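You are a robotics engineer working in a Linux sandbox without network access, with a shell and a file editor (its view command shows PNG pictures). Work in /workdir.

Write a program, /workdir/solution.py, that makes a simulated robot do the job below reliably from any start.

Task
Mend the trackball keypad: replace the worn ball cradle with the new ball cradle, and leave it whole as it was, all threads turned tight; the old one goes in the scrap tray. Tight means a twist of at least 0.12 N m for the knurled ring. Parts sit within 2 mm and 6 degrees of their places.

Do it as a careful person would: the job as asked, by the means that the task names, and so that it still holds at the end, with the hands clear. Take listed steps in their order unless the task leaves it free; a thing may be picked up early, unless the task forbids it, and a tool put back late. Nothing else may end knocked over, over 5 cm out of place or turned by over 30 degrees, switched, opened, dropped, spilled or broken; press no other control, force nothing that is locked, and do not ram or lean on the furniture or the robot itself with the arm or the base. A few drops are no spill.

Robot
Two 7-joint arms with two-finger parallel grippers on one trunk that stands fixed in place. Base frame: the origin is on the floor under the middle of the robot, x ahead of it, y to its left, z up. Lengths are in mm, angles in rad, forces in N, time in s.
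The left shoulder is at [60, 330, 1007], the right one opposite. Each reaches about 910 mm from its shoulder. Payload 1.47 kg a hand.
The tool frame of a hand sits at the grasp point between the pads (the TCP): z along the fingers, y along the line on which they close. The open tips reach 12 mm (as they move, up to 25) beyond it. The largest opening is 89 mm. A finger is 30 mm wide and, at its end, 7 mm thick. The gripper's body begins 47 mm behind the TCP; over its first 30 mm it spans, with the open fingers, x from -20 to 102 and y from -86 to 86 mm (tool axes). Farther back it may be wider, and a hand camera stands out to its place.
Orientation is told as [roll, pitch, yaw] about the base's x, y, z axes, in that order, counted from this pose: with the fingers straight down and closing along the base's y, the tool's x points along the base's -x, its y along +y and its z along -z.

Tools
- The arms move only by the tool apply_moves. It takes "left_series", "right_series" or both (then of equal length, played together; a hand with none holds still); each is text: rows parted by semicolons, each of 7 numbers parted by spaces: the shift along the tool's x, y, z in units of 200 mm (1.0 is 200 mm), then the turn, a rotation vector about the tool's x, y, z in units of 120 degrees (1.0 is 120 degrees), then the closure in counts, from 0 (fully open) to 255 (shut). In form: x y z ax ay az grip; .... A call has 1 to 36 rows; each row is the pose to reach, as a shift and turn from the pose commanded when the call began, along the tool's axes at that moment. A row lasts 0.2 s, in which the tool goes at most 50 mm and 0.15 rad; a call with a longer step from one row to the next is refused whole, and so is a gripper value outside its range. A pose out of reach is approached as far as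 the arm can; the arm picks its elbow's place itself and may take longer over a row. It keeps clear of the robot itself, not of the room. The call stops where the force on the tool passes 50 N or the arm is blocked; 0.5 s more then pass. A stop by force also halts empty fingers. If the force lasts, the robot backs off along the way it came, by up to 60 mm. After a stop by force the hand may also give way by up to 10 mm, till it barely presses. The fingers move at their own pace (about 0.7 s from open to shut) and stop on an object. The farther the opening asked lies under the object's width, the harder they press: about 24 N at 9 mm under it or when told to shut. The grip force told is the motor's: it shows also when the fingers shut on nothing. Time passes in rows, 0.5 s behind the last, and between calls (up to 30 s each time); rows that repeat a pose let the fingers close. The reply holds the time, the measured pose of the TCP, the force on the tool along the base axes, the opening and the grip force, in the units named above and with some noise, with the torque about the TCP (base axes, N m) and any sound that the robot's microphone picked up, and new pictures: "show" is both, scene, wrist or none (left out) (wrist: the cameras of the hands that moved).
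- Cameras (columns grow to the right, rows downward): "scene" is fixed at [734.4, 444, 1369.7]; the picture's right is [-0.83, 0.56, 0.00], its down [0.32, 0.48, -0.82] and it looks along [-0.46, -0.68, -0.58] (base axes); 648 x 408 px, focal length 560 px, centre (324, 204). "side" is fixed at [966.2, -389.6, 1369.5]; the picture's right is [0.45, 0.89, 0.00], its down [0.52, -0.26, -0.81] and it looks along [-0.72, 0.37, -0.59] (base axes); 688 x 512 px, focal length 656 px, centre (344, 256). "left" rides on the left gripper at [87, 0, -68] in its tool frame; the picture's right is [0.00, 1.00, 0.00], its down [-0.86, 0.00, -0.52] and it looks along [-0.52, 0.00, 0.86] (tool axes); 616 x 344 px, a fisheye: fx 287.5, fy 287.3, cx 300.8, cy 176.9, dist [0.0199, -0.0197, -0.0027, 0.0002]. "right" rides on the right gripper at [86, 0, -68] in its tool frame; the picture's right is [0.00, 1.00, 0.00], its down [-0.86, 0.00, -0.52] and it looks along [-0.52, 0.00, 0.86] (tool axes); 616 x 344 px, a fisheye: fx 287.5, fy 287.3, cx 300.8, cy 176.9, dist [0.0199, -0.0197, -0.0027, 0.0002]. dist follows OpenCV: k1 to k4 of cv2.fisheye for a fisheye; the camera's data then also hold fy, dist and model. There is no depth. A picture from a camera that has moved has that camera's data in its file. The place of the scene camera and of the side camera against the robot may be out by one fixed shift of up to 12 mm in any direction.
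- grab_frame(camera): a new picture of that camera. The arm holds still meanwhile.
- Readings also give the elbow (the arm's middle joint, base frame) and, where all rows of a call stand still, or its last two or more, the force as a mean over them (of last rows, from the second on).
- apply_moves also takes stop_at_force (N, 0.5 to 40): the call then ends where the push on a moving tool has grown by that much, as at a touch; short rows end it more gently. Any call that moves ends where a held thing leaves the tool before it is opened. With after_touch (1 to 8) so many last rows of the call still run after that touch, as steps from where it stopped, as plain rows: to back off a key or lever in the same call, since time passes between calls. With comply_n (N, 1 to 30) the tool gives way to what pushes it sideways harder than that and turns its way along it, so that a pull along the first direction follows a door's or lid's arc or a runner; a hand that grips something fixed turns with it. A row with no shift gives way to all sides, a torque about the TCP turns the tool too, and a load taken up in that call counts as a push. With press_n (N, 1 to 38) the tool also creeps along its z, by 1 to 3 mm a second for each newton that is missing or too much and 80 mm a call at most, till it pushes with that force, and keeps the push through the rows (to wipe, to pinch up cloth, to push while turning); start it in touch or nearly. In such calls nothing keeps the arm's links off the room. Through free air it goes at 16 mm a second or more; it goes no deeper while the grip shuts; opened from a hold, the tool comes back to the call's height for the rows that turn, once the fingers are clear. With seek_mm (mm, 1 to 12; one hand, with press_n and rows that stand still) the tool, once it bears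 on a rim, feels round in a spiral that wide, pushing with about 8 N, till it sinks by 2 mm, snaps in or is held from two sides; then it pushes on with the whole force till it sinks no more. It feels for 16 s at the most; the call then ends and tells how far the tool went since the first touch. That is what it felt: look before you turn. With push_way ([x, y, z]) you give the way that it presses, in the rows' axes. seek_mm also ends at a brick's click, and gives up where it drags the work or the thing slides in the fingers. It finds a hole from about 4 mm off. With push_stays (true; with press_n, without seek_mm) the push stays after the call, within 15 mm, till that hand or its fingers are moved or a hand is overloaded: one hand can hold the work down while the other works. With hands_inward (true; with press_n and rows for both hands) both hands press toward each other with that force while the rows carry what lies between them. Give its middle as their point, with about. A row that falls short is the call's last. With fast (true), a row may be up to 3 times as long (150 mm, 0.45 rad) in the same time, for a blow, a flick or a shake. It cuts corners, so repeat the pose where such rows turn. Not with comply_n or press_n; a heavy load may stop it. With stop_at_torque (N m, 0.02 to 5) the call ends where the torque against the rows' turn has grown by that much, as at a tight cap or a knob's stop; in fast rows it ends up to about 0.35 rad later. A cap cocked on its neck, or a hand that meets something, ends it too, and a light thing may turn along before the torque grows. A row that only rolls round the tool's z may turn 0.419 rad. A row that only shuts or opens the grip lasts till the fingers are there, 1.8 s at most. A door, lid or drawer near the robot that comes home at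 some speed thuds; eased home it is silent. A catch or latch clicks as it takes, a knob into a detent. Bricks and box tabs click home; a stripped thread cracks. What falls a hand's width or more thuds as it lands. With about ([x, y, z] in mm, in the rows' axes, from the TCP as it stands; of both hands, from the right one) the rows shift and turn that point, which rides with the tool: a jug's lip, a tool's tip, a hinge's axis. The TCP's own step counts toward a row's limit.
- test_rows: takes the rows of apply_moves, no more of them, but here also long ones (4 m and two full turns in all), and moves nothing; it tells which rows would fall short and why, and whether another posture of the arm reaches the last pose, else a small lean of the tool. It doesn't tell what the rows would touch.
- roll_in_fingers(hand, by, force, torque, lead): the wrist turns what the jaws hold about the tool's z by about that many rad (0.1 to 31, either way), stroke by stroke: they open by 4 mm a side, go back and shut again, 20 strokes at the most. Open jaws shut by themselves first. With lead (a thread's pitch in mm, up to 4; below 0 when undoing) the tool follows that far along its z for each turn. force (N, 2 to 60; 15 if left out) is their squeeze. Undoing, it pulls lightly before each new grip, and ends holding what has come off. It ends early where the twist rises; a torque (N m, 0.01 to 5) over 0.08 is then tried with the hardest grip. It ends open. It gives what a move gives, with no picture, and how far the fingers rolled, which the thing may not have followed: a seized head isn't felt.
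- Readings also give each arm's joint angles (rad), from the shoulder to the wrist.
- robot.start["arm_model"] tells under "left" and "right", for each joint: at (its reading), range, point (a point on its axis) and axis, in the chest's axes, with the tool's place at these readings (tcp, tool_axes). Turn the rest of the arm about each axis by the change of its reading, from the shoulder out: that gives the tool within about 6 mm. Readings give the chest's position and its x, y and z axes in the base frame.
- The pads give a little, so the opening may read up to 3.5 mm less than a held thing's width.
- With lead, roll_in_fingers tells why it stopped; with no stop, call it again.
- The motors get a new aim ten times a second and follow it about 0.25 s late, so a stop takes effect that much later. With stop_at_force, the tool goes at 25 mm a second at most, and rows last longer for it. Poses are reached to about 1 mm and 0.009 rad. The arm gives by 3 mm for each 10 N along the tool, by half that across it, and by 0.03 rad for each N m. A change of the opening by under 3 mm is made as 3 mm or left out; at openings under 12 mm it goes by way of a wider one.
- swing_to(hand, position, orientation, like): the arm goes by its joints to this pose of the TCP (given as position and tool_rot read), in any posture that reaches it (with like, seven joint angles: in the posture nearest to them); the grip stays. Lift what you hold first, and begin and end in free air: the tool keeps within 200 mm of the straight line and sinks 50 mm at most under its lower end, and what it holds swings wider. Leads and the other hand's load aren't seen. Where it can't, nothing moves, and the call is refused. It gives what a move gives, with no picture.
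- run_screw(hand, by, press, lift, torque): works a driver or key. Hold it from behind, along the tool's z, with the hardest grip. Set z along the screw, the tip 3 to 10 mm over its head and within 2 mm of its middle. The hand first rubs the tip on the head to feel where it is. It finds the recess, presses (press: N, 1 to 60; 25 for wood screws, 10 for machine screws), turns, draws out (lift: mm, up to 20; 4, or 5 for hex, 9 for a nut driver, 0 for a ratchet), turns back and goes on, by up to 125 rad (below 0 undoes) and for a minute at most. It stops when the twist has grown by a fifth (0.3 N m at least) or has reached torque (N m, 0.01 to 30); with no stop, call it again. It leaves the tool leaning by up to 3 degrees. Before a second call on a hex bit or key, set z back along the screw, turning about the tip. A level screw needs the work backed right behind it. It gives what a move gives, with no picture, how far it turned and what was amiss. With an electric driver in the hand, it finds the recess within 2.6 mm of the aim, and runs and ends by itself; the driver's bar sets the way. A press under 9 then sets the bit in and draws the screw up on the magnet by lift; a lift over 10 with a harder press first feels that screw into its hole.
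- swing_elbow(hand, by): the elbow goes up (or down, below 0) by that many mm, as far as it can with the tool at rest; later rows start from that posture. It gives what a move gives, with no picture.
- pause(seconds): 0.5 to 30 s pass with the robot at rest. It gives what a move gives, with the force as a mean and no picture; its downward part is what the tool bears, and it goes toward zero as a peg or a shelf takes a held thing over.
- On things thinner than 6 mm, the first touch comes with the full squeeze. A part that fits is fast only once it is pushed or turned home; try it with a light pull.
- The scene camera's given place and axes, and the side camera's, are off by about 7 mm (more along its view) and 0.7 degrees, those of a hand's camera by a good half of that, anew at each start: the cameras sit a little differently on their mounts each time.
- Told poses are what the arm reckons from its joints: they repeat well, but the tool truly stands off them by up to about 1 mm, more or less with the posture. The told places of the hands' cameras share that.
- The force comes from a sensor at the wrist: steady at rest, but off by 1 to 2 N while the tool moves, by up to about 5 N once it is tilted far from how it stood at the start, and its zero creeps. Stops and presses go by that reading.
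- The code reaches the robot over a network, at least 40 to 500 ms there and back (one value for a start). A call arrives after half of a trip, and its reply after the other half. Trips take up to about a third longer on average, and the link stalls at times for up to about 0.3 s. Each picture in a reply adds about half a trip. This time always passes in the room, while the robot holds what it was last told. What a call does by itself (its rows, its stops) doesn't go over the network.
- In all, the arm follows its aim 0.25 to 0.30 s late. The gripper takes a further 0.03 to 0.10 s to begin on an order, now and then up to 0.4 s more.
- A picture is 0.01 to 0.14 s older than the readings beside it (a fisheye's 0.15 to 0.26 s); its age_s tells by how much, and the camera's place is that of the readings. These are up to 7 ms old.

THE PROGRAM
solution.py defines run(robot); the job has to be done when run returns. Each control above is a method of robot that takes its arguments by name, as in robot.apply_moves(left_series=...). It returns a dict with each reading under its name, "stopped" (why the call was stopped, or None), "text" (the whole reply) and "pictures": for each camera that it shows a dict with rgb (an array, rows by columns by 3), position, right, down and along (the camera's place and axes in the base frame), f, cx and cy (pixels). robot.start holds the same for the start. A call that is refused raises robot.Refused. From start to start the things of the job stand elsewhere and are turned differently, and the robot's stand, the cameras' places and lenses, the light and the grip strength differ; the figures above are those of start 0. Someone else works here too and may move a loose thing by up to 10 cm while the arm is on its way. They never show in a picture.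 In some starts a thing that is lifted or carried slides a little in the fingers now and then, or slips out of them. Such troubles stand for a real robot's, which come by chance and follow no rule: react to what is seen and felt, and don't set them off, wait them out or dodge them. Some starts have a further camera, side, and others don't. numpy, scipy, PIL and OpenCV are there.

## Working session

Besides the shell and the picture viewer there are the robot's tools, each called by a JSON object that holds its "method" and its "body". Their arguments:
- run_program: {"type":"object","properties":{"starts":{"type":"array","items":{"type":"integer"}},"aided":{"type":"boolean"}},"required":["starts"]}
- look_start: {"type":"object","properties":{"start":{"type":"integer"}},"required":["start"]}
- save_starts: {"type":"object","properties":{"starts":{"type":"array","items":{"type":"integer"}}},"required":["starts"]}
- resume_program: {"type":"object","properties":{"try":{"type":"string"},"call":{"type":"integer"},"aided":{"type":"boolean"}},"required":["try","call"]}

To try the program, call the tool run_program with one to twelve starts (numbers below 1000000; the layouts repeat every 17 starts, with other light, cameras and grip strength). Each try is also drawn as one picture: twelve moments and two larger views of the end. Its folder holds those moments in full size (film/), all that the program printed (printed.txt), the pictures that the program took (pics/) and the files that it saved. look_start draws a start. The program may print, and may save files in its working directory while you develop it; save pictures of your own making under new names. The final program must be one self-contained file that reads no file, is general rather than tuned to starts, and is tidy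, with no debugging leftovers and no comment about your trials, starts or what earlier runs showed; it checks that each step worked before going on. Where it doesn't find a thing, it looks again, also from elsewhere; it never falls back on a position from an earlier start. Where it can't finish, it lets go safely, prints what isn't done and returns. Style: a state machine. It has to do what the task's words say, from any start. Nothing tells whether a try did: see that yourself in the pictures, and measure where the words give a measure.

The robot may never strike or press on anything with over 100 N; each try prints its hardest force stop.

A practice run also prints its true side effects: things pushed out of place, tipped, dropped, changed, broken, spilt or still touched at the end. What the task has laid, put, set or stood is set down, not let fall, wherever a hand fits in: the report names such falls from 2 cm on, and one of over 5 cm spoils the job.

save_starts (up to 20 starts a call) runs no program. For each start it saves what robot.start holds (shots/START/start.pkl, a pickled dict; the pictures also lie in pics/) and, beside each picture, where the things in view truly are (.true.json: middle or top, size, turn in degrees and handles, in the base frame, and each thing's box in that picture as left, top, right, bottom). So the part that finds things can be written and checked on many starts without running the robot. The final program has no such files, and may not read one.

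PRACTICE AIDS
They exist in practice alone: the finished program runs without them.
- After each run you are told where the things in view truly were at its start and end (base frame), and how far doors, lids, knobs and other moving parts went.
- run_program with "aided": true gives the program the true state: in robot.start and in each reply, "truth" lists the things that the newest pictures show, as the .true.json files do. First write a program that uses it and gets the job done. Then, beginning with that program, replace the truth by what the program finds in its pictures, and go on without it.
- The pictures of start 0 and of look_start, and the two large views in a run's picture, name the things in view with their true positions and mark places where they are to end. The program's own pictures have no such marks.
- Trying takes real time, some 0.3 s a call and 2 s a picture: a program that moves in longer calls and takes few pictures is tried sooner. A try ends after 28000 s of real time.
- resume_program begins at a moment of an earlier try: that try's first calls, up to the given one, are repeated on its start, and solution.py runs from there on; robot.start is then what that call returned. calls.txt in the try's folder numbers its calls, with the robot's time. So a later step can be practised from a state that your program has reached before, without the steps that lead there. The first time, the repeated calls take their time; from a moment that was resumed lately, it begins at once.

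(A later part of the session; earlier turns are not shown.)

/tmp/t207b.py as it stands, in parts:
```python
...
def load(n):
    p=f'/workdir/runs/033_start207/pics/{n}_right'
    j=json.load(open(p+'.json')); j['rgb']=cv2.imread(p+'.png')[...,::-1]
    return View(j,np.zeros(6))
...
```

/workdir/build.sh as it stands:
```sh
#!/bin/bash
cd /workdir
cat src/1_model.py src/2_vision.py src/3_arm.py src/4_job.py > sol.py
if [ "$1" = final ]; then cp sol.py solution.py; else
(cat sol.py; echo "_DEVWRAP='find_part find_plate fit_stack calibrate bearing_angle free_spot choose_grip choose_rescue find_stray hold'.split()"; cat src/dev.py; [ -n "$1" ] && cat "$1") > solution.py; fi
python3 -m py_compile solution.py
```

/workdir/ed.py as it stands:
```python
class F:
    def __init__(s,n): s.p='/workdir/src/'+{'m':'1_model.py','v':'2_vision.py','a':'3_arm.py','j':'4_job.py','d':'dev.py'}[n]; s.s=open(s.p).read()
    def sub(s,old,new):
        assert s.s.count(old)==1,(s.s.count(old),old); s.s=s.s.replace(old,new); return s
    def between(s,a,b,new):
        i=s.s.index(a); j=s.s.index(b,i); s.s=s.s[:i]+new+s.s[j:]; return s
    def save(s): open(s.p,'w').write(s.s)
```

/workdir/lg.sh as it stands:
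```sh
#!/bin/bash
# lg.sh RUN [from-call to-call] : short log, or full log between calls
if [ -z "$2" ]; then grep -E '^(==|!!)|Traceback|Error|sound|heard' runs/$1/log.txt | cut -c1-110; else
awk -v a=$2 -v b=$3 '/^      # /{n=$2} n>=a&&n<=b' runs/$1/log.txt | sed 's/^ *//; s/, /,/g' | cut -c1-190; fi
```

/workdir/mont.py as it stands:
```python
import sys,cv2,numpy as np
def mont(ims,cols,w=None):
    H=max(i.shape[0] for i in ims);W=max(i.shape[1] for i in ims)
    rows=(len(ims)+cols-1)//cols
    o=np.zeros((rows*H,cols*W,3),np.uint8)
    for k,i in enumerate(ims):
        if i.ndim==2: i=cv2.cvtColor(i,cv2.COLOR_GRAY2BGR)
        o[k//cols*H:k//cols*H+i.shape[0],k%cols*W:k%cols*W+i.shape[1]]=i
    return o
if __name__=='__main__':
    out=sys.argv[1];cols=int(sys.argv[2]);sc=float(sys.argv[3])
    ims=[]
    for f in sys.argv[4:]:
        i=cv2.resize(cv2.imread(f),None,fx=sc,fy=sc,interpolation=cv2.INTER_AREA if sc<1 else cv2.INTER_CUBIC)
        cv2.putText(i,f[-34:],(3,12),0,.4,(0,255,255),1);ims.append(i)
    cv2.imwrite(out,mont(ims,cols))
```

```bash
cd /workdir && ./lg.sh 042_start213 | head -30; awk '/^== fetch new ball/{p=1} /^== verify new ball/{p=0} p' runs/042_start213/log.txt | sed 's/J \[[^]]*\]//; s/^ *//; s/, /,/g' | cut -c1-140 | head -100
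```

```text
== survey  right call 0 t 0.0
== unscrew knurled ring right call 19 t 37.9
== set_down knurled ring right call 105 t 194.0
== verify knurled ring right call 113 t 209.3
== fetch ball collar right call 116 t 211.6
== set_down ball collar right call 127 t 229.4
== verify ball collar right call 135 t 244.9
== fetch tracking ball right call 138 t 247.2
== set_down tracking ball right call 146 t 259.1
== verify tracking ball right call 154 t 273.6
== fetch worn ball cradle right call 158 t 277.6
== set_down worn ball cradle right call 166 t 291.2
== verify worn ball cradle right call 174 t 308.3
== fetch new ball cradle right call 178 t 313.3
== insert new ball cradle right call 193 t 335.7
== verify new ball cradle right call 255 t 430.4
== fetch tracking ball right call 258 t 433.0
== insert tracking ball right call 272 t 451.4
== verify tracking ball right call 280 t 464.9
== fetch ball collar right call 283 t 467.5
== insert ball collar right call 297 t 487.5
== verify ball collar right call 305 t 505.7
== fetch knurled ring right call 308 t 508.4
== insert knurled ring right call 322 t 527.8
== verify knurled ring right call 331 t 550.2
== tighten knurled ring right call 334 t 553.0
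== inspect knurled ring right call 392 t 665.4
== fetch new ball cradle right call 178 t 313.3
# 179 r [437.9,255.2,898.7] [0.002,0.0,0.747] F [0.4,0.1,-0.8] Tz 0.0 w 66.0   
# 180 r [438.1,22.9,872.7] [0.002,-0.004,0.496] F [0.0,0.1,-0.1] Tz -0.01 w 66.0   
pic 26
find_part new ball cradle .. -> [435.94,25.04,799.86]
bearing_angle [435.94,25.04,799.86] -> -0.40
choose_grip new ball cradle [435.94,25.04,799.86] [531.55,21.31,799.86] -> (0.25 1.40 0.00)
# 183 r [439.2,22.2,899.2] [0.002,-0.004,0.496] F [0.2,0.4,-0.3] Tz 0.0 w 66.0   
# 184 r [530.9,21.7,898.5] [-0.002,-0.002,-0.761] F [-0.1,0.6,0.2] Tz 0.0 w 66.0   
pic 27
find_plate keypad [549.75,79.72,4.61] 120 799.86 -> [553.25,78.22,4.61]
fit_stack () [535.05,19.81,799.86] -> ([531.33,22.29,799.86] 18.00 1.61)
# 187 r [435.5,24.7,873.2] [-0.003,-0.002,0.508] F [0.1,-0.1,0.1] Tz 0.0 w 66.0   
pic 28
find_part new ball cradle .. -> [436.1,24.99,799.86]
# 190 r [435.6,24.7,873.5] [-0.004,-0.002,0.504] F [0.0,0.2,0.4] Tz -0.01 w 50.0   
# 191 r [436.0,25.2,831.6] [-0.004,-0.002,0.506] F [-0.3,0.3,0.2] Tz 0.0 w 50.0   
# 192 r [436.0,25.2,831.9] [-0.003,-0.002,0.504] F [-0.1,0.5,0.4] Tz 0.0 w 37.5   
hold new ball cradle [436.1,24.99,799.86] -> None
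# 193 r [435.6,25.0,837.1] [-0.003,-0.002,0.504] F [0.1,0.3,-0.1] Tz -0.01 w 37.5   
== insert new ball cradle right call 193 t 335.7
# 194 r [436.3,24.8,874.0] [-0.003,-0.002,0.504] F [-0.1,0.2,-0.1] Tz 0.0 w 37.2   
# 195 r [531.2,21.4,873.5] [0.0,0.004,-0.757] F [0.1,0.2,-0.2] Tz 0.0 w 37.2   
pic 29
INHAND new ball cradle [0.43,-0.35,0.0] tilt 0.2 
# 198 r [532.2,22.4,861.1] [0.002,0.001,-0.764] F [0.1,0.6,0.0] Tz 0.01 w 37.2   
# 199 r [532.1,22.2,861.0] [0.002,0.001,-0.764] F [0.1,0.7,0.0] Tz 0.01 w 37.2   
# 200 r [532.0,22.3,857.9] [0.002,0.003,-0.764] F [-0.1,0.5,0.6] Tz 0.01 w 37.2  stopped in row 9: F 
# 201 r [531.8,22.4,859.5] [0.002,0.003,-0.764] F [-0.2,0.3,0.2] Tz 0.02 w 37.2   
# 202 r [532.3,23.3,859.7] [0.002,0.001,-0.764] F [0.2,0.5,-0.1] Tz 0.0 w 37.2   
# 203 r [532.7,23.1,857.6] [0.0,0.001,-0.764] F [-0.1,0.1,1.0] Tz 0.0 w 37.2  stopped in row 6: F 
# 204 r [532.2,23.0,859.5] [0.002,0.001,-0.764] F [-0.1,0.5,0.0] Tz 0.0 w 37.2   
# 205 r [532.5,23.9,859.3] [0.002,0.001,-0.764] F [0.3,0.3,-0.1] Tz -0.01 w 37.2   
# 206 r [532.9,24.1,857.6] [0.002,0.001,-0.764] F [-0.2,0.5,0.2] Tz -0.01 w 37.2  stopped in row 7: F 
# 207 r [532.7,24.0,859.5] [0.002,0.003,-0.764] F [-0.1,0.5,-0.1] Tz -0.01 w 37.2   
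# 208 r [532.4,23.2,859.6] [0.002,0.003,-0.764] F [0.2,0.4,0.3] Tz -0.01 w 37.2   
# 209 r [533.5,23.0,857.9] [0.002,0.001,-0.764] F [0.1,0.2,0.8] Tz 0.01 w 37.2  stopped in row 7: F 
# 210 r [533.2,22.9,859.6] [0.002,0.001,-0.764] F [0.0,0.3,0.1] Tz 0.0 w 37.2   
# 211 r [532.2,23.0,859.7] [0.002,0.001,-0.764] F [-0.1,0.3,0.0] Tz 0.0 w 37.2   
# 212 r [531.4,23.9,857.7] [0.002,0.001,-0.764] F [0.2,0.4,0.2] Tz -0.01 w 37.2  stopped in row 7: F 
# 213 r [531.5,23.6,859.5] [0.002,0.003,-0.764] F [0.0,0.2,0.1] Tz 0.0 w 37.2   
# 214 r [532.6,22.4,859.6] [0.002,0.003,-0.764] F [0.1,0.5,-0.1] Tz 0.0 w 37.2   
# 215 r [532.7,22.3,857.5] [0.002,0.001,-0.764] F [-0.1,0.2,0.2] Tz 0.0 w 37.2  stopped in row 7: F 
# 216 r [532.5,22.4,859.4] [0.002,0.003,-0.764] F [-0.2,0.3,0.1] Tz 0.0 w 37.2   
# 217 r [532.7,23.5,859.3] [0.002,0.001,-0.764] F [0.2,0.4,0.1] Tz 0.0 w 37.2   
# 218 r [533.7,24.3,857.8] [0.002,0.001,-0.764] F [0.0,0.2,0.3] Tz 0.01 w 37.2  stopped in row 5: F 
# 219 r [533.5,23.2,859.6] [0.002,0.001,-0.764] F [0.0,0.6,0.0] Tz 0.0 w 37.2   
# 220 r [531.1,22.9,859.7] [0.002,0.003,-0.764] F [-0.3,0.2,0.0] Tz -0.01 w 37.2   
# 221 r [531.6,22.9,857.6] [0.002,0.003,-0.764] F [0.0,0.4,0.7] Tz 0.0 w 37.2  stopped in row 7: F 
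# 222 r [531.5,23.0,859.4] [0.002,0.001,-0.764] F [-0.3,0.1,0.1] Tz 0.0 w 37.2   
# 223 r [532.1,24.6,859.4] [0.002,0.001,-0.764] F [0.1,0.4,-0.3] Tz 0.01 w 37.2   
# 224 r [532.3,24.5,857.8] [0.002,0.001,-0.764] F [-0.1,0.5,0.4] Tz 0.01 w 37.2  stopped in row 7: F 
# 225 r [532.2,24.7,859.6] [0.002,0.001,-0.764] F [0.0,0.5,-0.3] Tz 0.01 w 37.2   
# 226 r [533.2,24.1,859.4] [0.002,0.003,-0.764] F [0.2,0.4,0.0] Tz 0.01 w 37.2   
# 227 r [532.9,24.4,857.7] [0.002,0.003,-0.764] F [0.1,0.4,0.3] Tz 0.0 w 37.2  stopped in row 5: F 
# 228 r [532.8,24.3,859.6] [0.002,0.001,-0.764] F [0.2,0.4,-0.3] Tz 0.01 w 37.2   
# 229 r [533.2,22.2,859.5] [0.002,0.001,-0.764] F [0.0,0.3,0.2] Tz 0.0 w 37.2   
# 230 r [533.5,22.2,857.7] [0.002,0.001,-0.764] F [-0.1,0.3,0.4] Tz 0.01 w 37.2  stopped in row 7: F 
# 231 r [533.6,22.3,859.3] [0.002,0.001,-0.764] F [0.2,0.8,0.1] Tz 0.01 w 37.2   
# 232 r [533.5,23.3,859.5] [0.002,0.001,-0.764] F [0.2,0.4,-0.2] Tz 0.01 w 37.2   
# 233 r [533.9,23.2,857.6] [0.002,0.001,-0.764] F [0.4,0.5,0.1] Tz 0.01 w 37.2  stopped in row 5: F 
# 234 r [533.7,23.0,859.6] [0.002,0.001,-0.764] F [-0.1,0.5,-0.1] Tz 0.0 w 37.2   
# 235 r [530.7,23.8,859.5] [0.002,0.001,-0.764] F [0.2,0.9,-0.1] Tz 0.01 w 37.2   
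# 236 r [530.9,24.0,857.8] [0.002,0.003,-0.764] F [-0.1,0.6,0.3] Tz 0.0 w 37.2  stopped in row 5: F 
# 237 r [530.9,23.8,859.8] [0.002,0.001,-0.764] F [0.0,0.3,-0.1] Tz 0.01 w 37.2   
# 238 r [531.0,24.8,859.6] [0.002,0.001,-0.764] F [0.1,0.3,-0.1] Tz 0.01 w 37.2   
# 239 r [531.2,24.9,857.7] [0.002,0.003,-0.764] F [0.4,0.4,0.4] Tz 0.02 w 37.2  stopped in row 7: F 
# 240 r [531.1,24.6,859.6] [0.002,0.003,-0.764] F [-0.1,0.2,-0.2] Tz 0.0 w 37.2   
# 241 r [531.9,22.2,859.7] [0.002,0.001,-0.764] F [0.0,0.3,-0.2] Tz 0.0 w 37.2   
# 242 r [531.9,22.1,857.3] [0.0,0.001,-0.764] F [-0.3,0.4,0.3] Tz 0.0 w 37.2  stopped in row 7: F 
# 243 r [532.0,22.2,859.2] [0.002,0.001,-0.764] F [-0.2,0.2,-0.1] Tz 0.0 w 37.2   
# 244 r [532.0,22.2,859.1] [0.002,0.001,-0.764] F [0.3,0.3,0.2] Tz 0.0 w 37.2   
# 245 r [531.1,21.8,857.5] [0.0,0.001,-0.764] F [0.3,0.1,0.5] Tz 0.01 w 37.2  stopped in row 7: F 
# 246 r [531.1,22.1,859.3] [0.002,0.001,-0.764] F [0.2,0.6,-0.2] Tz 0.01 w 37.2   
# 247 r [531.1,22.0,859.2] [0.002,0.001,-0.764] F [0.2,0.3,0.1] Tz 0.0 w 37.2   
# 248 r [530.9,22.3,857.2] [0.002,0.003,-0.764] F [0.0,0.4,0.6] Tz 0.01 w 37.2  stopped in row 7: F 
# 249 r [531.1,22.1,859.3] [0.002,0.003,-0.764] F [0.4,0.5,0.1] Tz 0.01 w 37.2   
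# 250 r [531.2,22.2,859.3] [0.002,0.001,-0.764] F [0.1,0.5,0.3] Tz 0.01 w 37.2   
# 251 r [530.3,22.2,857.5] [0.0,0.003,-0.764] F [0.1,0.5,0.2] Tz 0.0 w 37.2  stopped in row 5: F 
# 252 r [530.3,22.4,859.1] [0.002,0.001,-0.764] F [0.0,0.4,-0.1] Tz -0.01 w 37.2   
# 253 r [532.0,20.8,859.2] [0.002,0.001,-0.764] F [0.1,0.3,0.1] Tz 0.0 w 37.2   
# 254 r [532.1,20.9,854.1] [0.002,0.001,-0.764] F [0.0,0.6,0.5] Tz 0.01 w 37.2  stopped in row 11: F 
# 255 r [532.1,21.0,854.1] [0.002,0.001,-0.764] F [0.2,0.4,0.3] Tz 0.01 w 47.2   
```

```bash
cd /workdir && cat > t42.py <<'E'
import re,glob,os,numpy as np
np.set_printoptions(precision=1,suppress=True,linewidth=200)
for d in sorted(glob.glob('runs/02[2-9]*')+glob.glob('runs/03[0-2]*')+glob.glob('runs/04[12]*')):
    if not os.path.exists(d+'/log.txt'): continue
    necks=[];st=None
    for l in open(d+'/log.txt'):
        m=re.match(r'   fit_stack .*-> \((\[.*?\])',l) or re.match(r'   neck (\[.*\])',l)
        if m: necks.append(np.array(eval(m[1]))[:2])
        if l.startswith('=='):
            if st and len(T)>2:
                T=np.array(T); print(d[5:],st,len(T),l.split()[1],'prev-new',necks[-2]-necks[-1],'end-first',T[-1,:2]-T[0,:2],'depths',(T[:,2]-T[0,2])[:12])
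            m=re.match(r'== insert .*?(\w+) (right|left)',l); st=m and m[1]; T=[]
        elif st and 'stopped' in l: T.append(eval(re.search(r'\[.*?\]',l)[0]))
E
python3 t42.py
```

```text
022_start39 cradle 3 verify prev-new [ 13.4 -12.5] end-first [ 0.6 -0.1] depths [ 0.   0.  -2.6]
028_start34 cradle 6 verify prev-new [13.1  4.4] end-first [0.1 0. ] depths [ 0.  -0.5  0.1  0.9  1.1 -3. ]
029_start102 cradle 12 verify prev-new [-0.2  0.4] end-first [-0.3 -0.5] depths [ 0.   0.9  1.3  1.4  1.4  0.3  1.4  0.2  1.3  1.5  1.4 -1.9]
029_start107 cradle 8 verify prev-new [0.5 0.5] end-first [ 0.3 -0.8] depths [ 0.   0.2  0.4  1.6  1.6  1.6  1.4 -2.1]
030_start113 ring 3 verify prev-new [-0.6 -0.9] end-first [ 0. -1.] depths [  0.  -11.6 -15. ]
030_start114 cradle 6 verify prev-new [ 0.4 -0.3] end-first [ 1.1 -0.4] depths [ 0.   0.   0.1  0.1  0.  -3.6]
032_start59 cradle 3 verify prev-new [0.5 0. ] end-first [ 0.  -0.3] depths [ 0.  -0.2 -2.8]
032_start64 cradle 7 verify prev-new [0.1 1. ] end-first [0. 0.] depths [ 0.   1.5  0.5 -0.3  1.5  1.4 -2.4]
032_start64 ring 20 recover prev-new [-0.3  0. ] end-first [1.7 0.4] depths [ 0.  -0.2 -0.2  0.1  0.5  0.4  1.7  1.9  1.8  1.8  2.1  2.1]
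042_start213 cradle 19 verify prev-new [ 0.2 -1. ] end-first [ 0.1 -1.4] depths [ 0.  -0.3 -0.3  0.  -0.2 -0.4 -0.1 -0.3 -0.1 -0.2 -0.2 -0.3]
042_start216 cradle 5 verify prev-new [ 0.8 -0.1] end-first [1.5 0.3] depths [ 0.   0.1  0.1 -1.5 -3.9]
```

```bash
cd /workdir && awk '/^== fetch knurled/{p=1} /^== recover knurled/{if(p)exit} p' runs/032_start64/log.txt | sed 's/J \[[^]]*\]//; s/^ *//; s/, /,/g' | grep -E 'stopped|TRUE (knurled|ball collar|trackball)|INHAND|fit_stack|==|!!' | cut -c1-110 | head -60; ./lg.sh 032_start64 | tail -14
```

```text
== fetch knurled ring right call 274 t 511.2
fit_stack (new ball cradle tracking ball ball collar) [572.22,-116.89,800.26] -> ([568.98,-119.91,800.26] 18.0
TRUE knurled ring [697.0,-120.0,811.0] 104.0 0
== insert knurled ring right call 290 t 541.9
TRUE knurled ring [697.0,-120.0,849.0] 104.0 0
TRUE knurled ring [570.0,-120.0,874.0] 108.0 0
INHAND knurled ring [0.28,-0.22,0.0] tilt 0.2 
TRUE knurled ring [570.0,-119.0,858.0] 109.0 0
TRUE knurled ring [570.0,-119.0,859.0] 109.0 0
TRUE knurled ring [570.0,-119.0,834.0] 109.0 0
TRUE ball collar [569.0,-119.0,838.0] -89.0 0
TRUE knurled ring [570.0,-120.0,829.0] 109.0 0
# 298 r [569.2,-120.2,850.1] [0.002,0.002,0.142] F [-1.8,-0.5,-0.4] Tz -0.01 w 54.1  stopped in row 8: F 
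TRUE knurled ring [570.0,-119.0,832.0] 109.0 0
TRUE ball collar [570.0,-120.0,838.0] -89.0 0
TRUE knurled ring [570.0,-120.0,831.0] 109.0 0
TRUE trackball keypad [580.0,-60.0,814.0] -88.0 0
TRUE knurled ring [570.0,-120.0,829.0] 109.0 0
# 301 r [569.4,-120.5,849.9] [0.002,0.0,0.141] F [-0.4,0.1,1.0] Tz -0.01 w 54.1  stopped in row 6: F 
TRUE knurled ring [570.0,-120.0,832.0] 109.0 0
TRUE knurled ring [570.0,-120.0,831.0] 109.0 0
TRUE knurled ring [570.0,-120.0,829.0] 109.0 0
# 304 r [569.7,-120.2,849.9] [0.002,0.0,0.141] F [-0.6,0.0,1.0] Tz -0.01 w 54.1  stopped in row 6: F 
TRUE knurled ring [570.0,-120.0,832.0] 109.0 0
TRUE trackball keypad [580.0,-59.0,814.0] -88.0 0
TRUE ball collar [570.0,-119.0,838.0] -89.0 0
TRUE knurled ring [570.0,-119.0,831.0] 109.0 0
TRUE knurled ring [570.0,-119.0,829.0] 109.0 0
# 307 r [570.1,-119.3,850.2] [0.002,0.0,0.141] F [-0.7,0.1,0.9] Tz -0.01 w 54.1  stopped in row 6: F 
TRUE knurled ring [570.0,-119.0,831.0] 109.0 0
TRUE trackball keypad [580.0,-60.0,814.0] -89.0 0
TRUE ball collar [570.0,-121.0,838.0] -89.0 0
TRUE knurled ring [570.0,-121.0,831.0] 109.0 1
TRUE knurled ring [570.0,-120.0,829.0] 109.0 1
# 310 r [569.4,-120.7,850.6] [0.002,0.0,0.141] F [-0.6,0.1,0.6] Tz -0.01 w 54.1  stopped in row 5: F 
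TRUE knurled ring [570.0,-120.0,831.0] 109.0 1
TRUE ball collar [570.0,-120.0,838.0] -89.0 0
TRUE knurled ring [569.0,-120.0,831.0] 109.0 1
TRUE trackball keypad [580.0,-59.0,814.0] -89.0 0
TRUE ball collar [569.0,-119.0,838.0] -90.0 0
TRUE knurled ring [569.0,-119.0,829.0] 109.0 1
# 313 r [568.8,-119.5,850.5] [0.002,0.0,0.141] F [-0.2,-0.2,0.4] Tz -0.01 w 54.1  stopped in row 4: F 
TRUE knurled ring [569.0,-119.0,831.0] 109.0 1
TRUE ball collar [570.0,-119.0,838.0] -90.0 0
TRUE knurled ring [569.0,-120.0,830.0] 109.0 0
TRUE knurled ring [570.0,-120.0,829.0] 109.0 0
# 316 r [570.3,-120.1,851.8] [0.002,0.0,0.141] F [-0.6,0.2,0.4] Tz -0.01 w 54.1  stopped in row 3: F 
TRUE knurled ring [570.0,-119.0,831.0] 109.0 0
TRUE trackball keypad [579.0,-60.0,814.0] -89.0 0
TRUE ball collar [569.0,-120.0,838.0] -90.0 0
TRUE knurled ring [568.0,-121.0,831.0] 109.0 0
TRUE knurled ring [569.0,-121.0,829.0] 109.0 0
# 319 r [568.9,-120.9,852.0] [0.002,0.0,0.141] F [-0.3,0.2,0.6] Tz -0.01 w 54.1  stopped in row 6: F 
TRUE knurled ring [568.0,-121.0,831.0] 109.0 0
TRUE knurled ring [568.0,-120.0,829.0] 109.0 0
# 322 r [568.5,-120.5,851.9] [0.002,0.0,0.141] F [-0.4,0.2,0.6] Tz -0.01 w 54.1  stopped in row 5: F 
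TRUE knurled ring [568.0,-120.0,831.0] 109.0 0
TRUE knurled ring [569.0,-120.0,831.0] 109.0 0
TRUE knurled ring [569.0,-120.0,829.0] 109.0 0
# 325 r [569.4,-120.6,851.9] [0.002,0.002,0.141] F [-4.1,0.4,1.0] Tz -0.02 w 54.1  stopped in row 5: F 
== verify tracking ball right call 246 t 463.1
== fetch ball collar right call 249 t 466.0
== insert ball collar right call 263 t 488.0
== verify ball collar right call 271 t 508.3
== fetch knurled ring right call 274 t 511.2
== insert knurled ring right call 290 t 541.9
!! TROUBLE the knurled ring doesn't go into its seat call 356
== recover knurled ring right call 356 t 656.9
== set_down knurled ring right call 356 t 656.9
== verify knurled ring right call 364 t 673.8
== fetch knurled ring right call 367 t 676.5
== insert knurled ring right call 381 t 697.2
== verify knurled ring right call 390 t 720.7
== tighten knurled ring right call 393 t 723.8
```

```bash
cd /workdir && python3 - <<'E'
from ed import F
F('j').sub("if left < deepest - 0.3: ","if left < deepest - 0.7: ").save()
E
./build.sh final; cp solution.py solution_final2.py; rm -rf src_final2; cp -r src src_final2
awk 'length>120{print FILENAME": "FNR": "length}' solution.py; python3 -m pyflakes solution.py 2>&1 | head; grep -n -i -E 'truth|open\(|pickle|debug|trial|start [0-9]|_log' solution.py; diff solution_final1.py solution.py; wc solution.py
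```

```text
python3.13: No module named pyflakes
200a201
>         wood &= saturation > 0.75 * np.percentile(saturation[wood], 75)     # the floor is paler
322,325c323,324
< def find_part(view, part, centre, within, support):
<     """The foot of a loose part round `centre`, or None. `support` gives the height it rests at."""
<     places = grid(centre, within, 4.0).reshape(-1, 2)
<     feet = with_height(places, support(places))
---
> def find_part(view, part, feet):
>     """The foot of a part that stands near one of these places, or None."""
338c337
<         if tint > 0.55 and sharpness > 1.3 and tint * sharpness > best:
---
>         if tint > 0.48 and sharpness > 1.3 and tint * sharpness > best:
806c805,806
<         """Undo the ring stroke by stroke, till a light pull shows that it is free, and lift it off."""
---
>         """Undo the ring stroke by stroke, till a light pull shows that it is free, and lift it off.
>         It may catch at the very start of its thread, which then lets go only under a pull."""
810c810
<         arm, self.part, self.goal = self.arm, RING, ASIDE
---
>         self.part, self.goal = RING, ASIDE
812,814c812
<         self.regrip_ring(low)
<         if self.stroke(low, low + 0.4, turn_step=0.04, stop_at_torque=0.45):
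<             raise Trouble("the ring doesn't come loose")
---
>         firm, caught = True, not self.ring_is_down()
817,825c815,827
<             if self.stroke(low, high, stop_at_torque=0.15):
<                 raise Trouble("the ring turns stiffly")
<             to_go -= high - low
<             if to_go < 0:
<                 arm.hold(RING, self.neck + RING.seat * UP)
<                 if not arm.feel(4, force=3.5) and unloaded - arm.force[2] < 2.2:
<                     self.lift_off(RING.entry - 2)
<                     return self.set_down
<                 arm.release()
---
>             if caught:
>                 self.tension_ring(unloaded)
>             if firm:
>                 stalled = self.stroke(low, low + 0.4, turn_step=0.04, stop_at_torque=0.45)
>             else:
>                 stalled = self.stroke(low, high, stop_at_torque=0.15)
>                 to_go -= high - low
>             if (caught or to_go < 0) and self.pull_ring(unloaded):
>                 self.lift_off(RING.entry - 2)
>                 return self.set_down
>             if stalled and firm:
>                 raise Trouble("the ring doesn't come loose")
>             firm = caught = stalled
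892c894
<             if left < deepest - 0.3:        # the rim's chamfer draws the part toward the seat's middle
---
>             if left < deepest - 0.7:        # the rim's chamfer draws the part toward the seat's middle
975c977
<         if self.ring_height > RING_TIGHT + 1.6:
---
>         if not self.ring_is_down():
1264a1267
>         """The foot of a part that stands round `centre`, or None. The keypad's keys look much like some."""
1266c1269,1271
<         return find_part(view, part, centre, within, self.support)
---
>         places = grid(centre, within, 4.0).reshape(-1, 2)
>         places = places[self.on_plate(KEYPAD, places)[1] > 0]
>         return find_part(view, part, with_height(places, self.support(places)))
1310a1316
>                 swing += 0.5 if swing < 1.0 else -0.7       # the next look is from another side
1517a1524
>         arm.hold(RING, self.neck + RING.seat * UP)
1526a1534,1550
> 
>     def tension_ring(self, unloaded):
>         """Rise in small steps till the gripped ring is under a light pull."""
>         for _ in range(5):
>             if unloaded - self.arm.force[2] < 2.0:
>                 self.arm.move(self.arm.aim + 0.5 * UP)
> 
>     def pull_ring(self, unloaded):
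>         """Pull lightly at the gripped ring. Returns whether it came along; if not, it's let go."""
>         arm = self.arm
>         if not arm.feel(4, force=3.5) and unloaded - arm.force[2] < 2.2:
>             return True
>         arm.release()
>         return False
> 
>     def ring_is_down(self):
>         return self.ring_height <= RING_TIGHT + 1.6
 1560  9099 76438 solution.py
```

{"method": "run_program", "body": {"starts": [300,301,302,303,304,305]}}

```text
start 300: the program ran to its end; ended at 640 s after 371 calls; force stops 0; side effects: none; picture: runs/043_start300/film.png
truly, at the start (base frame, mm): trackball keypad middle [610.0, -31.0, 814.0], turned -67.0 degrees; ball cradle middle [510.0, -223.0, 808.0], turned 147.0 degrees; tracking ball middle [622.0, -91.0, 844.0], turned -67.0 degrees; ball collar middle [622.0, -91.0, 838.0], turned -67.0 degrees; knurled ring middle [622.0, -91.0, 825.0], turned -67.0 degrees; scrap tray inside top [535.0, 155.0, 804.0], turned -90.0 degrees; scrap tray middle [535.0, 155.0, 809.0], turned -90.0 degrees; electric screwdriver middle [595.0, 257.0, 808.0], turned -10.0 degrees; water jug middle [600.0, 440.0, 884.0], turned 90.0 degrees; switch opener lever middle [801.0, -40.0, 1016.0], turned to 60.0 degrees (shut 60.0, open 0.0); parts dish middle [630.0, -195.0, 809.0], turned -90.0 degrees; dummy spring middle [535.0, -395.0, 814.0], turned -90.0 degrees
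truly, at the end (base frame, mm): trackball keypad middle [609.0, -32.0, 814.0], turned -68.0 degrees; ball cradle middle [621.0, -92.0, 830.0], turned 177.0 degrees; tracking ball middle [621.0, -92.0, 844.0], turned -62.0 degrees; ball collar middle [621.0, -92.0, 838.0], turned -67.0 degrees; knurled ring middle [621.0, -92.0, 825.0], turned 139.0 degrees; worn ball cradle middle [537.0, 154.0, 812.0], turned -76.0 degrees; scrap tray inside top [535.0, 155.0, 804.0], turned -90.0 degrees; water jug middle [600.0, 440.0, 884.0], turned 90.0 degrees; giant switch housing middle [535.0, -475.0, 812.0], turned -87.0 degrees; dummy spring middle [535.0, -395.0, 814.0], turned -90.0 degrees; lamp plinth middle [590.0, -590.0, 810.0], turned -90.0 degrees; light module middle [635.0, -481.0, 819.0], turned -90.0 degrees; contact leaf middle [635.0, -431.0, 819.0], turned -90.0 degrees
truly, parts that move: switch opener lever turns from 60 (shut) to 0 (open) degrees: 60 at the start, 60 to 60 on the way, 60 at the end
insert: the knurled ring has slid in the fingers
The ring is tight at 0.21 N m.
The keypad is mended, and the worn cradle is in the scrap tray.

start 301: the program ran to its end; ended at 577 s after 345 calls; force stops 0; side effects: none; picture: runs/043_start301/film.png
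truly, at the start (base frame, mm): trackball keypad middle [532.0, 43.0, 814.0], turned -86.0 degrees; ball cradle middle [417.0, 56.0, 808.0], turned 164.0 degrees; tracking ball middle [524.0, -18.0, 844.0], turned -86.0 degrees; ball collar middle [524.0, -18.0, 838.0], turned -86.0 degrees; knurled ring middle [524.0, -18.0, 825.0], turned -86.0 degrees; scrap tray inside top [485.0, 205.0, 804.0], turned -90.0 degrees; parts dish middle [580.0, -145.0, 809.0], turned -90.0 degrees; dummy spring middle [485.0, -345.0, 814.0], turned -90.0 degrees; scrap tray middle [485.0, 205.0, 809.0], turned -90.0 degrees; contact leaf middle [585.0, -381.0, 819.0], turned -90.0 degrees; switch opener lever middle [751.0, 10.0, 1016.0], turned to 60.0 degrees (shut 60.0, open 0.0); electric screwdriver middle [545.0, 307.0, 808.0], turned -10.0 degrees; giant switch housing middle [485.0, -425.0, 812.0], turned -87.0 degrees; slotted holder middle [585.0, -405.0, 806.0], turned -90.0 degrees; keyboard switch middle [720.0, -209.0, 812.0], turned -84.0 degrees; light module middle [585.0, -431.0, 819.0], turned -90.0 degrees
truly, at the end (base frame, mm): trackball keypad middle [532.0, 43.0, 814.0], turned -86.0 degrees; ball cradle middle [524.0, -18.0, 830.0], turned 153.0 degrees; tracking ball middle [524.0, -18.0, 844.0], turned -92.0 degrees; ball collar middle [524.0, -18.0, 838.0], turned -85.0 degrees; knurled ring middle [524.0, -18.0, 825.0], turned 115.0 degrees; worn ball cradle middle [487.0, 205.0, 812.0], turned -105.0 degrees; scrap tray inside top [485.0, 205.0, 804.0], turned -90.0 degrees; water jug middle [550.0, 490.0, 884.0], turned 90.0 degrees; giant switch housing middle [485.0, -425.0, 812.0], turned -87.0 degrees; dummy spring middle [485.0, -345.0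, 814.0], turned -90.0 degrees; lamp plinth middle [540.0, -540.0, 810.0], turned -90.0 degrees; light module middle [585.0, -431.0, 819.0], turned -90.0 degrees; electric screwdriver middle [545.0, 307.0, 808.0], turned -10.0 degrees; contact leaf middle [585.0, -381.0, 819.0], turned -90.0 degrees; slotted holder middle [585.0, -405.0, 806.0], turned -90.0 degrees; scrap tray middle [485.0, 205.0, 809.0], turned -90.0 degrees
truly, parts that move: switch opener lever turns from 60 (shut) to 0 (open) degrees: 60 at the start, 60 to 60 on the way, 60 at the end
The ring is tight at 0.21 N m.
The keypad is mended, and the worn cradle is in the scrap tray.

start 302: the program ran to its end; ended at 560 s after 343 calls; force stops 0; side effects: none; picture: runs/043_start302/film.png
truly, at the start (base frame, mm): trackball keypad middle [580.0, -59.0, 814.0], turned -89.0 degrees; ball cradle middle [603.0, -215.0, 808.0], turned -175.0 degrees; tracking ball middle [570.0, -120.0, 844.0], turned -89.0 degrees; ball collar middle [570.0, -120.0, 838.0], turned -89.0 degrees; knurled ring middle [570.0, -120.0, 825.0], turned -89.0 degrees; scrap tray inside top [585.0, 105.0, 804.0], turned -90.0 degrees; dummy spring middle [585.0, -445.0, 814.0], turned -90.0 degrees; scrap tray middle [585.0, 105.0, 809.0], turned -90.0 degrees; parts dish middle [680.0, -245.0, 809.0], turned -90.0 degrees; giant switch housing middle [585.0, -525.0, 812.0], turned -87.0 degrees; electric screwdriver middle [645.0, 207.0, 808.0], turned -10.0 degrees; contact leaf middle [685.0, -481.0, 819.0], turned -90.0 degrees; slotted holder middle [685.0, -505.0, 806.0], turned -90.0 degrees; light module middle [685.0, -531.0, 819.0], turned -90.0 degrees; water jug middle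 [650.0, 390.0, 884.0], turned 90.0 degrees
truly, at the end (base frame, mm): trackball keypad middle [580.0, -60.0, 814.0], turned -89.0 degrees; ball cradle middle [569.0, -120.0, 830.0], turned 152.0 degrees; tracking ball middle [569.0, -120.0, 844.0], turned -89.0 degrees; ball collar middle [569.0, -120.0, 838.0], turned -89.0 degrees; knurled ring middle [569.0, -120.0, 825.0], turned -34.0 degrees; worn ball cradle middle [587.0, 106.0, 812.0], turned -95.0 degrees; scrap tray inside top [585.0, 105.0, 804.0], turned -90.0 degrees; dummy spring middle [585.0, -445.0, 814.0], turned -90.0 degrees; giant switch housing middle [585.0, -525.0, 812.0], turned -87.0 degrees; water jug middle [650.0, 390.0, 884.0], turned 90.0 degrees
truly, parts that move: switch opener lever turns from 60 (shut) to 0 (open) degrees: 60 at the start, 60 to 60 on the way, 60 at the end
The ring is tight at 0.21 N m.
The keypad is mended, and the worn cradle is in the scrap tray.

start 303: the program ran to its end; ended at 440 s after 266 calls; force stops 0; side effects: none; picture: runs/043_start303/film.png
truly, at the start (base frame, mm): trackball keypad middle [696.0, 68.0, 814.0], turned -88.0 degrees; ball cradle middle [599.0, -18.0, 808.0], turned -90.0 degrees; tracking ball middle [686.0, 8.0, 844.0], turned -88.0 degrees; ball collar middle [686.0, 8.0, 838.0], turned -88.0 degrees; knurled ring middle [686.0, 8.0, 825.0], turned -88.0 degrees; scrap tray inside top [585.0, 205.0, 804.0], turned -90.0 degrees; dummy spring middle [585.0, -345.0, 814.0], turned -90.0 degrees; scrap tray middle [585.0, 205.0, 809.0], turned -90.0 degrees; parts dish middle [680.0, -145.0, 809.0], turned -90.0 degrees; giant switch housing middle [585.0, -425.0, 812.0], turned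 -87.0 degrees; electric screwdriver middle [645.0, 307.0, 808.0], turned -10.0 degrees; contact leaf middle [685.0, -381.0, 819.0], turned -90.0 degrees; slotted holder middle [685.0, -405.0, 806.0], turned -90.0 degrees; water jug middle [650.0, 490.0, 884.0], turned 90.0 degrees; light module middle [685.0, -431.0, 819.0], turned -90.0 degrees
truly, at the end (base frame, mm): trackball keypad middle [696.0, 69.0, 814.0], turned -88.0 degrees; ball cradle middle [599.0, -18.0, 808.0], turned -90.0 degrees; tracking ball middle [683.0, -144.0, 821.0], turned -103.0 degrees; ball collar middle [584.0, -97.0, 812.0], turned -92.0 degrees; knurled ring middle [593.0, 59.0, 807.0], turned -67.0 degrees; worn ball cradle middle [587.0, 204.0, 812.0], turned -74.0 degrees; scrap tray inside top [585.0, 205.0, 804.0], turned -90.0 degrees; giant switch housing middle [585.0, -425.0, 812.0], turned -87.0 degrees; water jug middle [650.0, 490.0, 884.0], turned 90.0 degrees; dummy spring middle [585.0, -345.0, 814.0], turned -90.0 degrees
truly, parts that move: switch opener lever turns from 60 (shut) to 0 (open) degrees: 60 at the start, 60 to 60 on the way, 60 at the end
fetch: a thing lies out of reach
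fetch: a thing lies out of reach
fetch: a thing lies out of reach
rescue: the new ball cradle lies out of reach
rescue: the new ball cradle lies out of reach
rescue: the new ball cradle lies out of reach
rescue: the new ball cradle lies out of reach
rescue: the new ball cradle lies out of reach
Not done: the new ball cradle to the keypad's neck.
Not done: the tracking ball to the keypad's neck.
Not done: the ball collar to the keypad's neck.
Not done: the knurled ring to the keypad's neck.
Not done: tightening the ring.

start 304: the program ran to its end; ended at 802 s after 477 calls; force stops 0; side effects: none; picture: runs/043_start304/film.png
truly, at the start (base frame, mm): trackball keypad middle [677.0, 95.0, 814.0], turned -81.0 degrees; ball cradle middle [601.0, -138.0, 808.0], turned -58.0 degrees; tracking ball middle [675.0, 34.0, 844.0], turned -81.0 degrees; ball collar middle [675.0, 34.0, 838.0], turned -81.0 degrees; knurled ring middle [675.0, 34.0, 825.0], turned -81.0 degrees; scrap tray inside top [585.0, 255.0, 804.0], turned -90.0 degrees; scrap tray middle [585.0, 255.0, 809.0], turned -90.0 degrees; electric screwdriver middle [645.0, 357.0, 808.0], turned -10.0 degrees; dummy spring middle [585.0, -295.0, 814.0], turned -90.0 degrees; parts dish middle [680.0, -95.0, 809.0], turned -90.0 degrees; giant switch housing middle [585.0, -375.0, 812.0], turned -87.0 degrees; water jug middle [650.0, 540.0, 884.0], turned 90.0 degrees
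truly, at the end (base frame, mm): trackball keypad middle [677.0, 92.0, 814.0], turned -81.0 degrees; ball cradle middle [673.0, 31.0, 830.0], turned -82.0 degrees; tracking ball middle [673.0, 31.0, 844.0], turned -89.0 degrees; ball collar middle [674.0, 31.0, 838.0], turned -84.0 degrees; knurled ring middle [674.0, 31.0, 825.0], turned 108.0 degrees; worn ball cradle middle [588.0, 255.0, 812.0], turned -67.0 degrees; scrap tray inside top [585.0, 255.0, 804.0], turned -90.0 degrees; giant switch housing middle [585.0, -375.0, 812.0], turned -87.0 degrees; water jug middle [650.0, 540.0, 884.0], turned 90.0 degrees; dummy spring middle [585.0, -295.0, 814.0], turned -90.0 degrees
truly, parts that move: switch opener lever turns from 60 (shut) to 0 (open) degrees: 60 at the start, 60 to 60 on the way, 60 at the end
insert: the tracking ball has slid in the fingers
The ring is tight at 0.21 N m.
The keypad is mended, and the worn cradle is in the scrap tray.

start 305: the program ran to its end; ended at 587 s after 338 calls; force stops 0; side effects: none; picture: runs/043_start305/film.png
truly, at the start (base frame, mm): trackball keypad middle [495.0, -31.0, 814.0], turned -95.0 degrees; ball cradle middle [443.0, -173.0, 808.0], turned -43.0 degrees; tracking ball middle [478.0, -90.0, 844.0], turned -95.0 degrees; ball collar middle [478.0, -90.0, 838.0], turned -95.0 degrees; knurled ring middle [478.0, -90.0, 825.0], turned -95.0 degrees; scrap tray inside top [485.0, 155.0, 804.0], turned -90.0 degrees; scrap tray middle [485.0, 155.0, 809.0], turned -90.0 degrees; electric screwdriver middle [545.0, 257.0, 808.0], turned -10.0 degrees; switch opener lever middle [751.0, -40.0, 1016.0], turned to 60.0 degrees (shut 60.0, open 0.0); dummy spring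 middle [485.0, -395.0, 814.0], turned -90.0 degrees; parts dish middle [580.0, -195.0, 809.0], turned -90.0 degrees
truly, at the end (base frame, mm): trackball keypad middle [495.0, -32.0, 814.0], turned -95.0 degrees; ball cradle middle [478.0, -90.0, 830.0], turned -96.0 degrees; tracking ball middle [478.0, -90.0, 844.0], turned -95.0 degrees; ball collar middle [478.0, -90.0, 838.0], turned -95.0 degrees; knurled ring middle [478.0, -90.0, 825.0], turned -40.0 degrees; worn ball cradle middle [488.0, 155.0, 812.0], turned -110.0 degrees; scrap tray inside top [485.0, 155.0, 804.0], turned -90.0 degrees; water jug middle [550.0, 440.0, 884.0], turned 90.0 degrees; giant switch housing middle [485.0, -475.0, 812.0], turned -87.0 degrees; dummy spring middle [485.0, -395.0, 814.0], turned -90.0 degrees; lamp plinth middle [540.0, -590.0, 810.0], turned -90.0 degrees; light module middle [585.0, -481.0, 819.0], turned -90.0 degrees; contact leaf middle [585.0, -431.0, 819.0], turned -90.0 degrees; slotted holder middle [585.0, -455.0, 806.0], turned -90.0 degrees; electric screwdriver middle [545.0, 257.0, 808.0], turned -10.0 degrees
truly, parts that move: switch opener lever turns from 60 (shut) to 0 (open) degrees: 60 at the start, 60 to 60 on the way, 60 at the end
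The ring is tight at 0.22 N m.
The keypad is mended, and the worn cradle is in the scrap tray.
```

```bash
cd /workdir; python3 - <<'E'
import json,glob
for f in sorted(glob.glob('runs/043_start303/pics/*_right.json')+glob.glob('runs/043_start303/pics/*_left.json')):
    j=json.load(open(f)); print(f.split('/')[-1][:5],[round(x) for x in j['position']],end='; ')
E
P=runs/043_start303/pics; L=$(ls $P/*_right.png | sed -n 2,7p); python3 mont.py /tmp/m.png 2 1 $L
```

```text
000_l [321, 220, 1163]; 000_r [336, -190, 1114]; 009_r [302, -89, 1102]; 013_r [540, 5, 1094]; 016_r [540, 5, 1092]; 020_r [538, 56, 1077]; 030_l [622, 103, 967]; 034_l [596, 30, 963]; 037_l [597, 31, 963]; 041_l [602, -27, 964]; 044_l [635, -61, 968]; 048_l [604, -60, 1060]; 052_l [569, 85, 1061]; 055_l [560, -17, 1047]; 059_l [595, 30, 988]; 063_l [532, 31, 1102]; 066_l [597, 28, 964]; 153_l [503, 79, 932]; 161_l [506, 77, 941]; 167_r [596, -12, 961]; 170_r [602, -8, 958]; 173_r [603, 54, 953]; 176_r [626, 76, 967]; 180_r [595, 74, 1061]; 183_r [568, 40, 1042]; 186_r [580, -62, 1062]; 189_r [600, -11, 980]; 193_r [534, -16, 1102]; 196_r [598, -13, 964]; 205_r [494, -111, 937]; 213_r [499, -110, 941]; 217_r [598, -13, 963]; 226_r [599, -144, 946]; 233_r [597, -147, 951]; 239_l [596, 29, 964]; 248_l [503, 204, 937]; 255_l [499, 203, 942]; 260_l [714, 92, 1001]; 263_l [668, 114, 997]; 266_l [645, 173, 996]; 269_l [727, 116, 1001]; 272_l [674, 142, 1002]; 276_l [650, 196, 1002]; 279_l [732, 151, 1001]; 282_l [677, 175, 1002]; 285_l [650, 228, 1002]; 289_l [727, 117, 1002]; 292_l [674, 143, 1002]; 295_l [650, 197, 1002]; 298_l [732, 154, 1002]; 301_l [677, 177, 1002]; 305_l [650, 230, 1002]; 
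```

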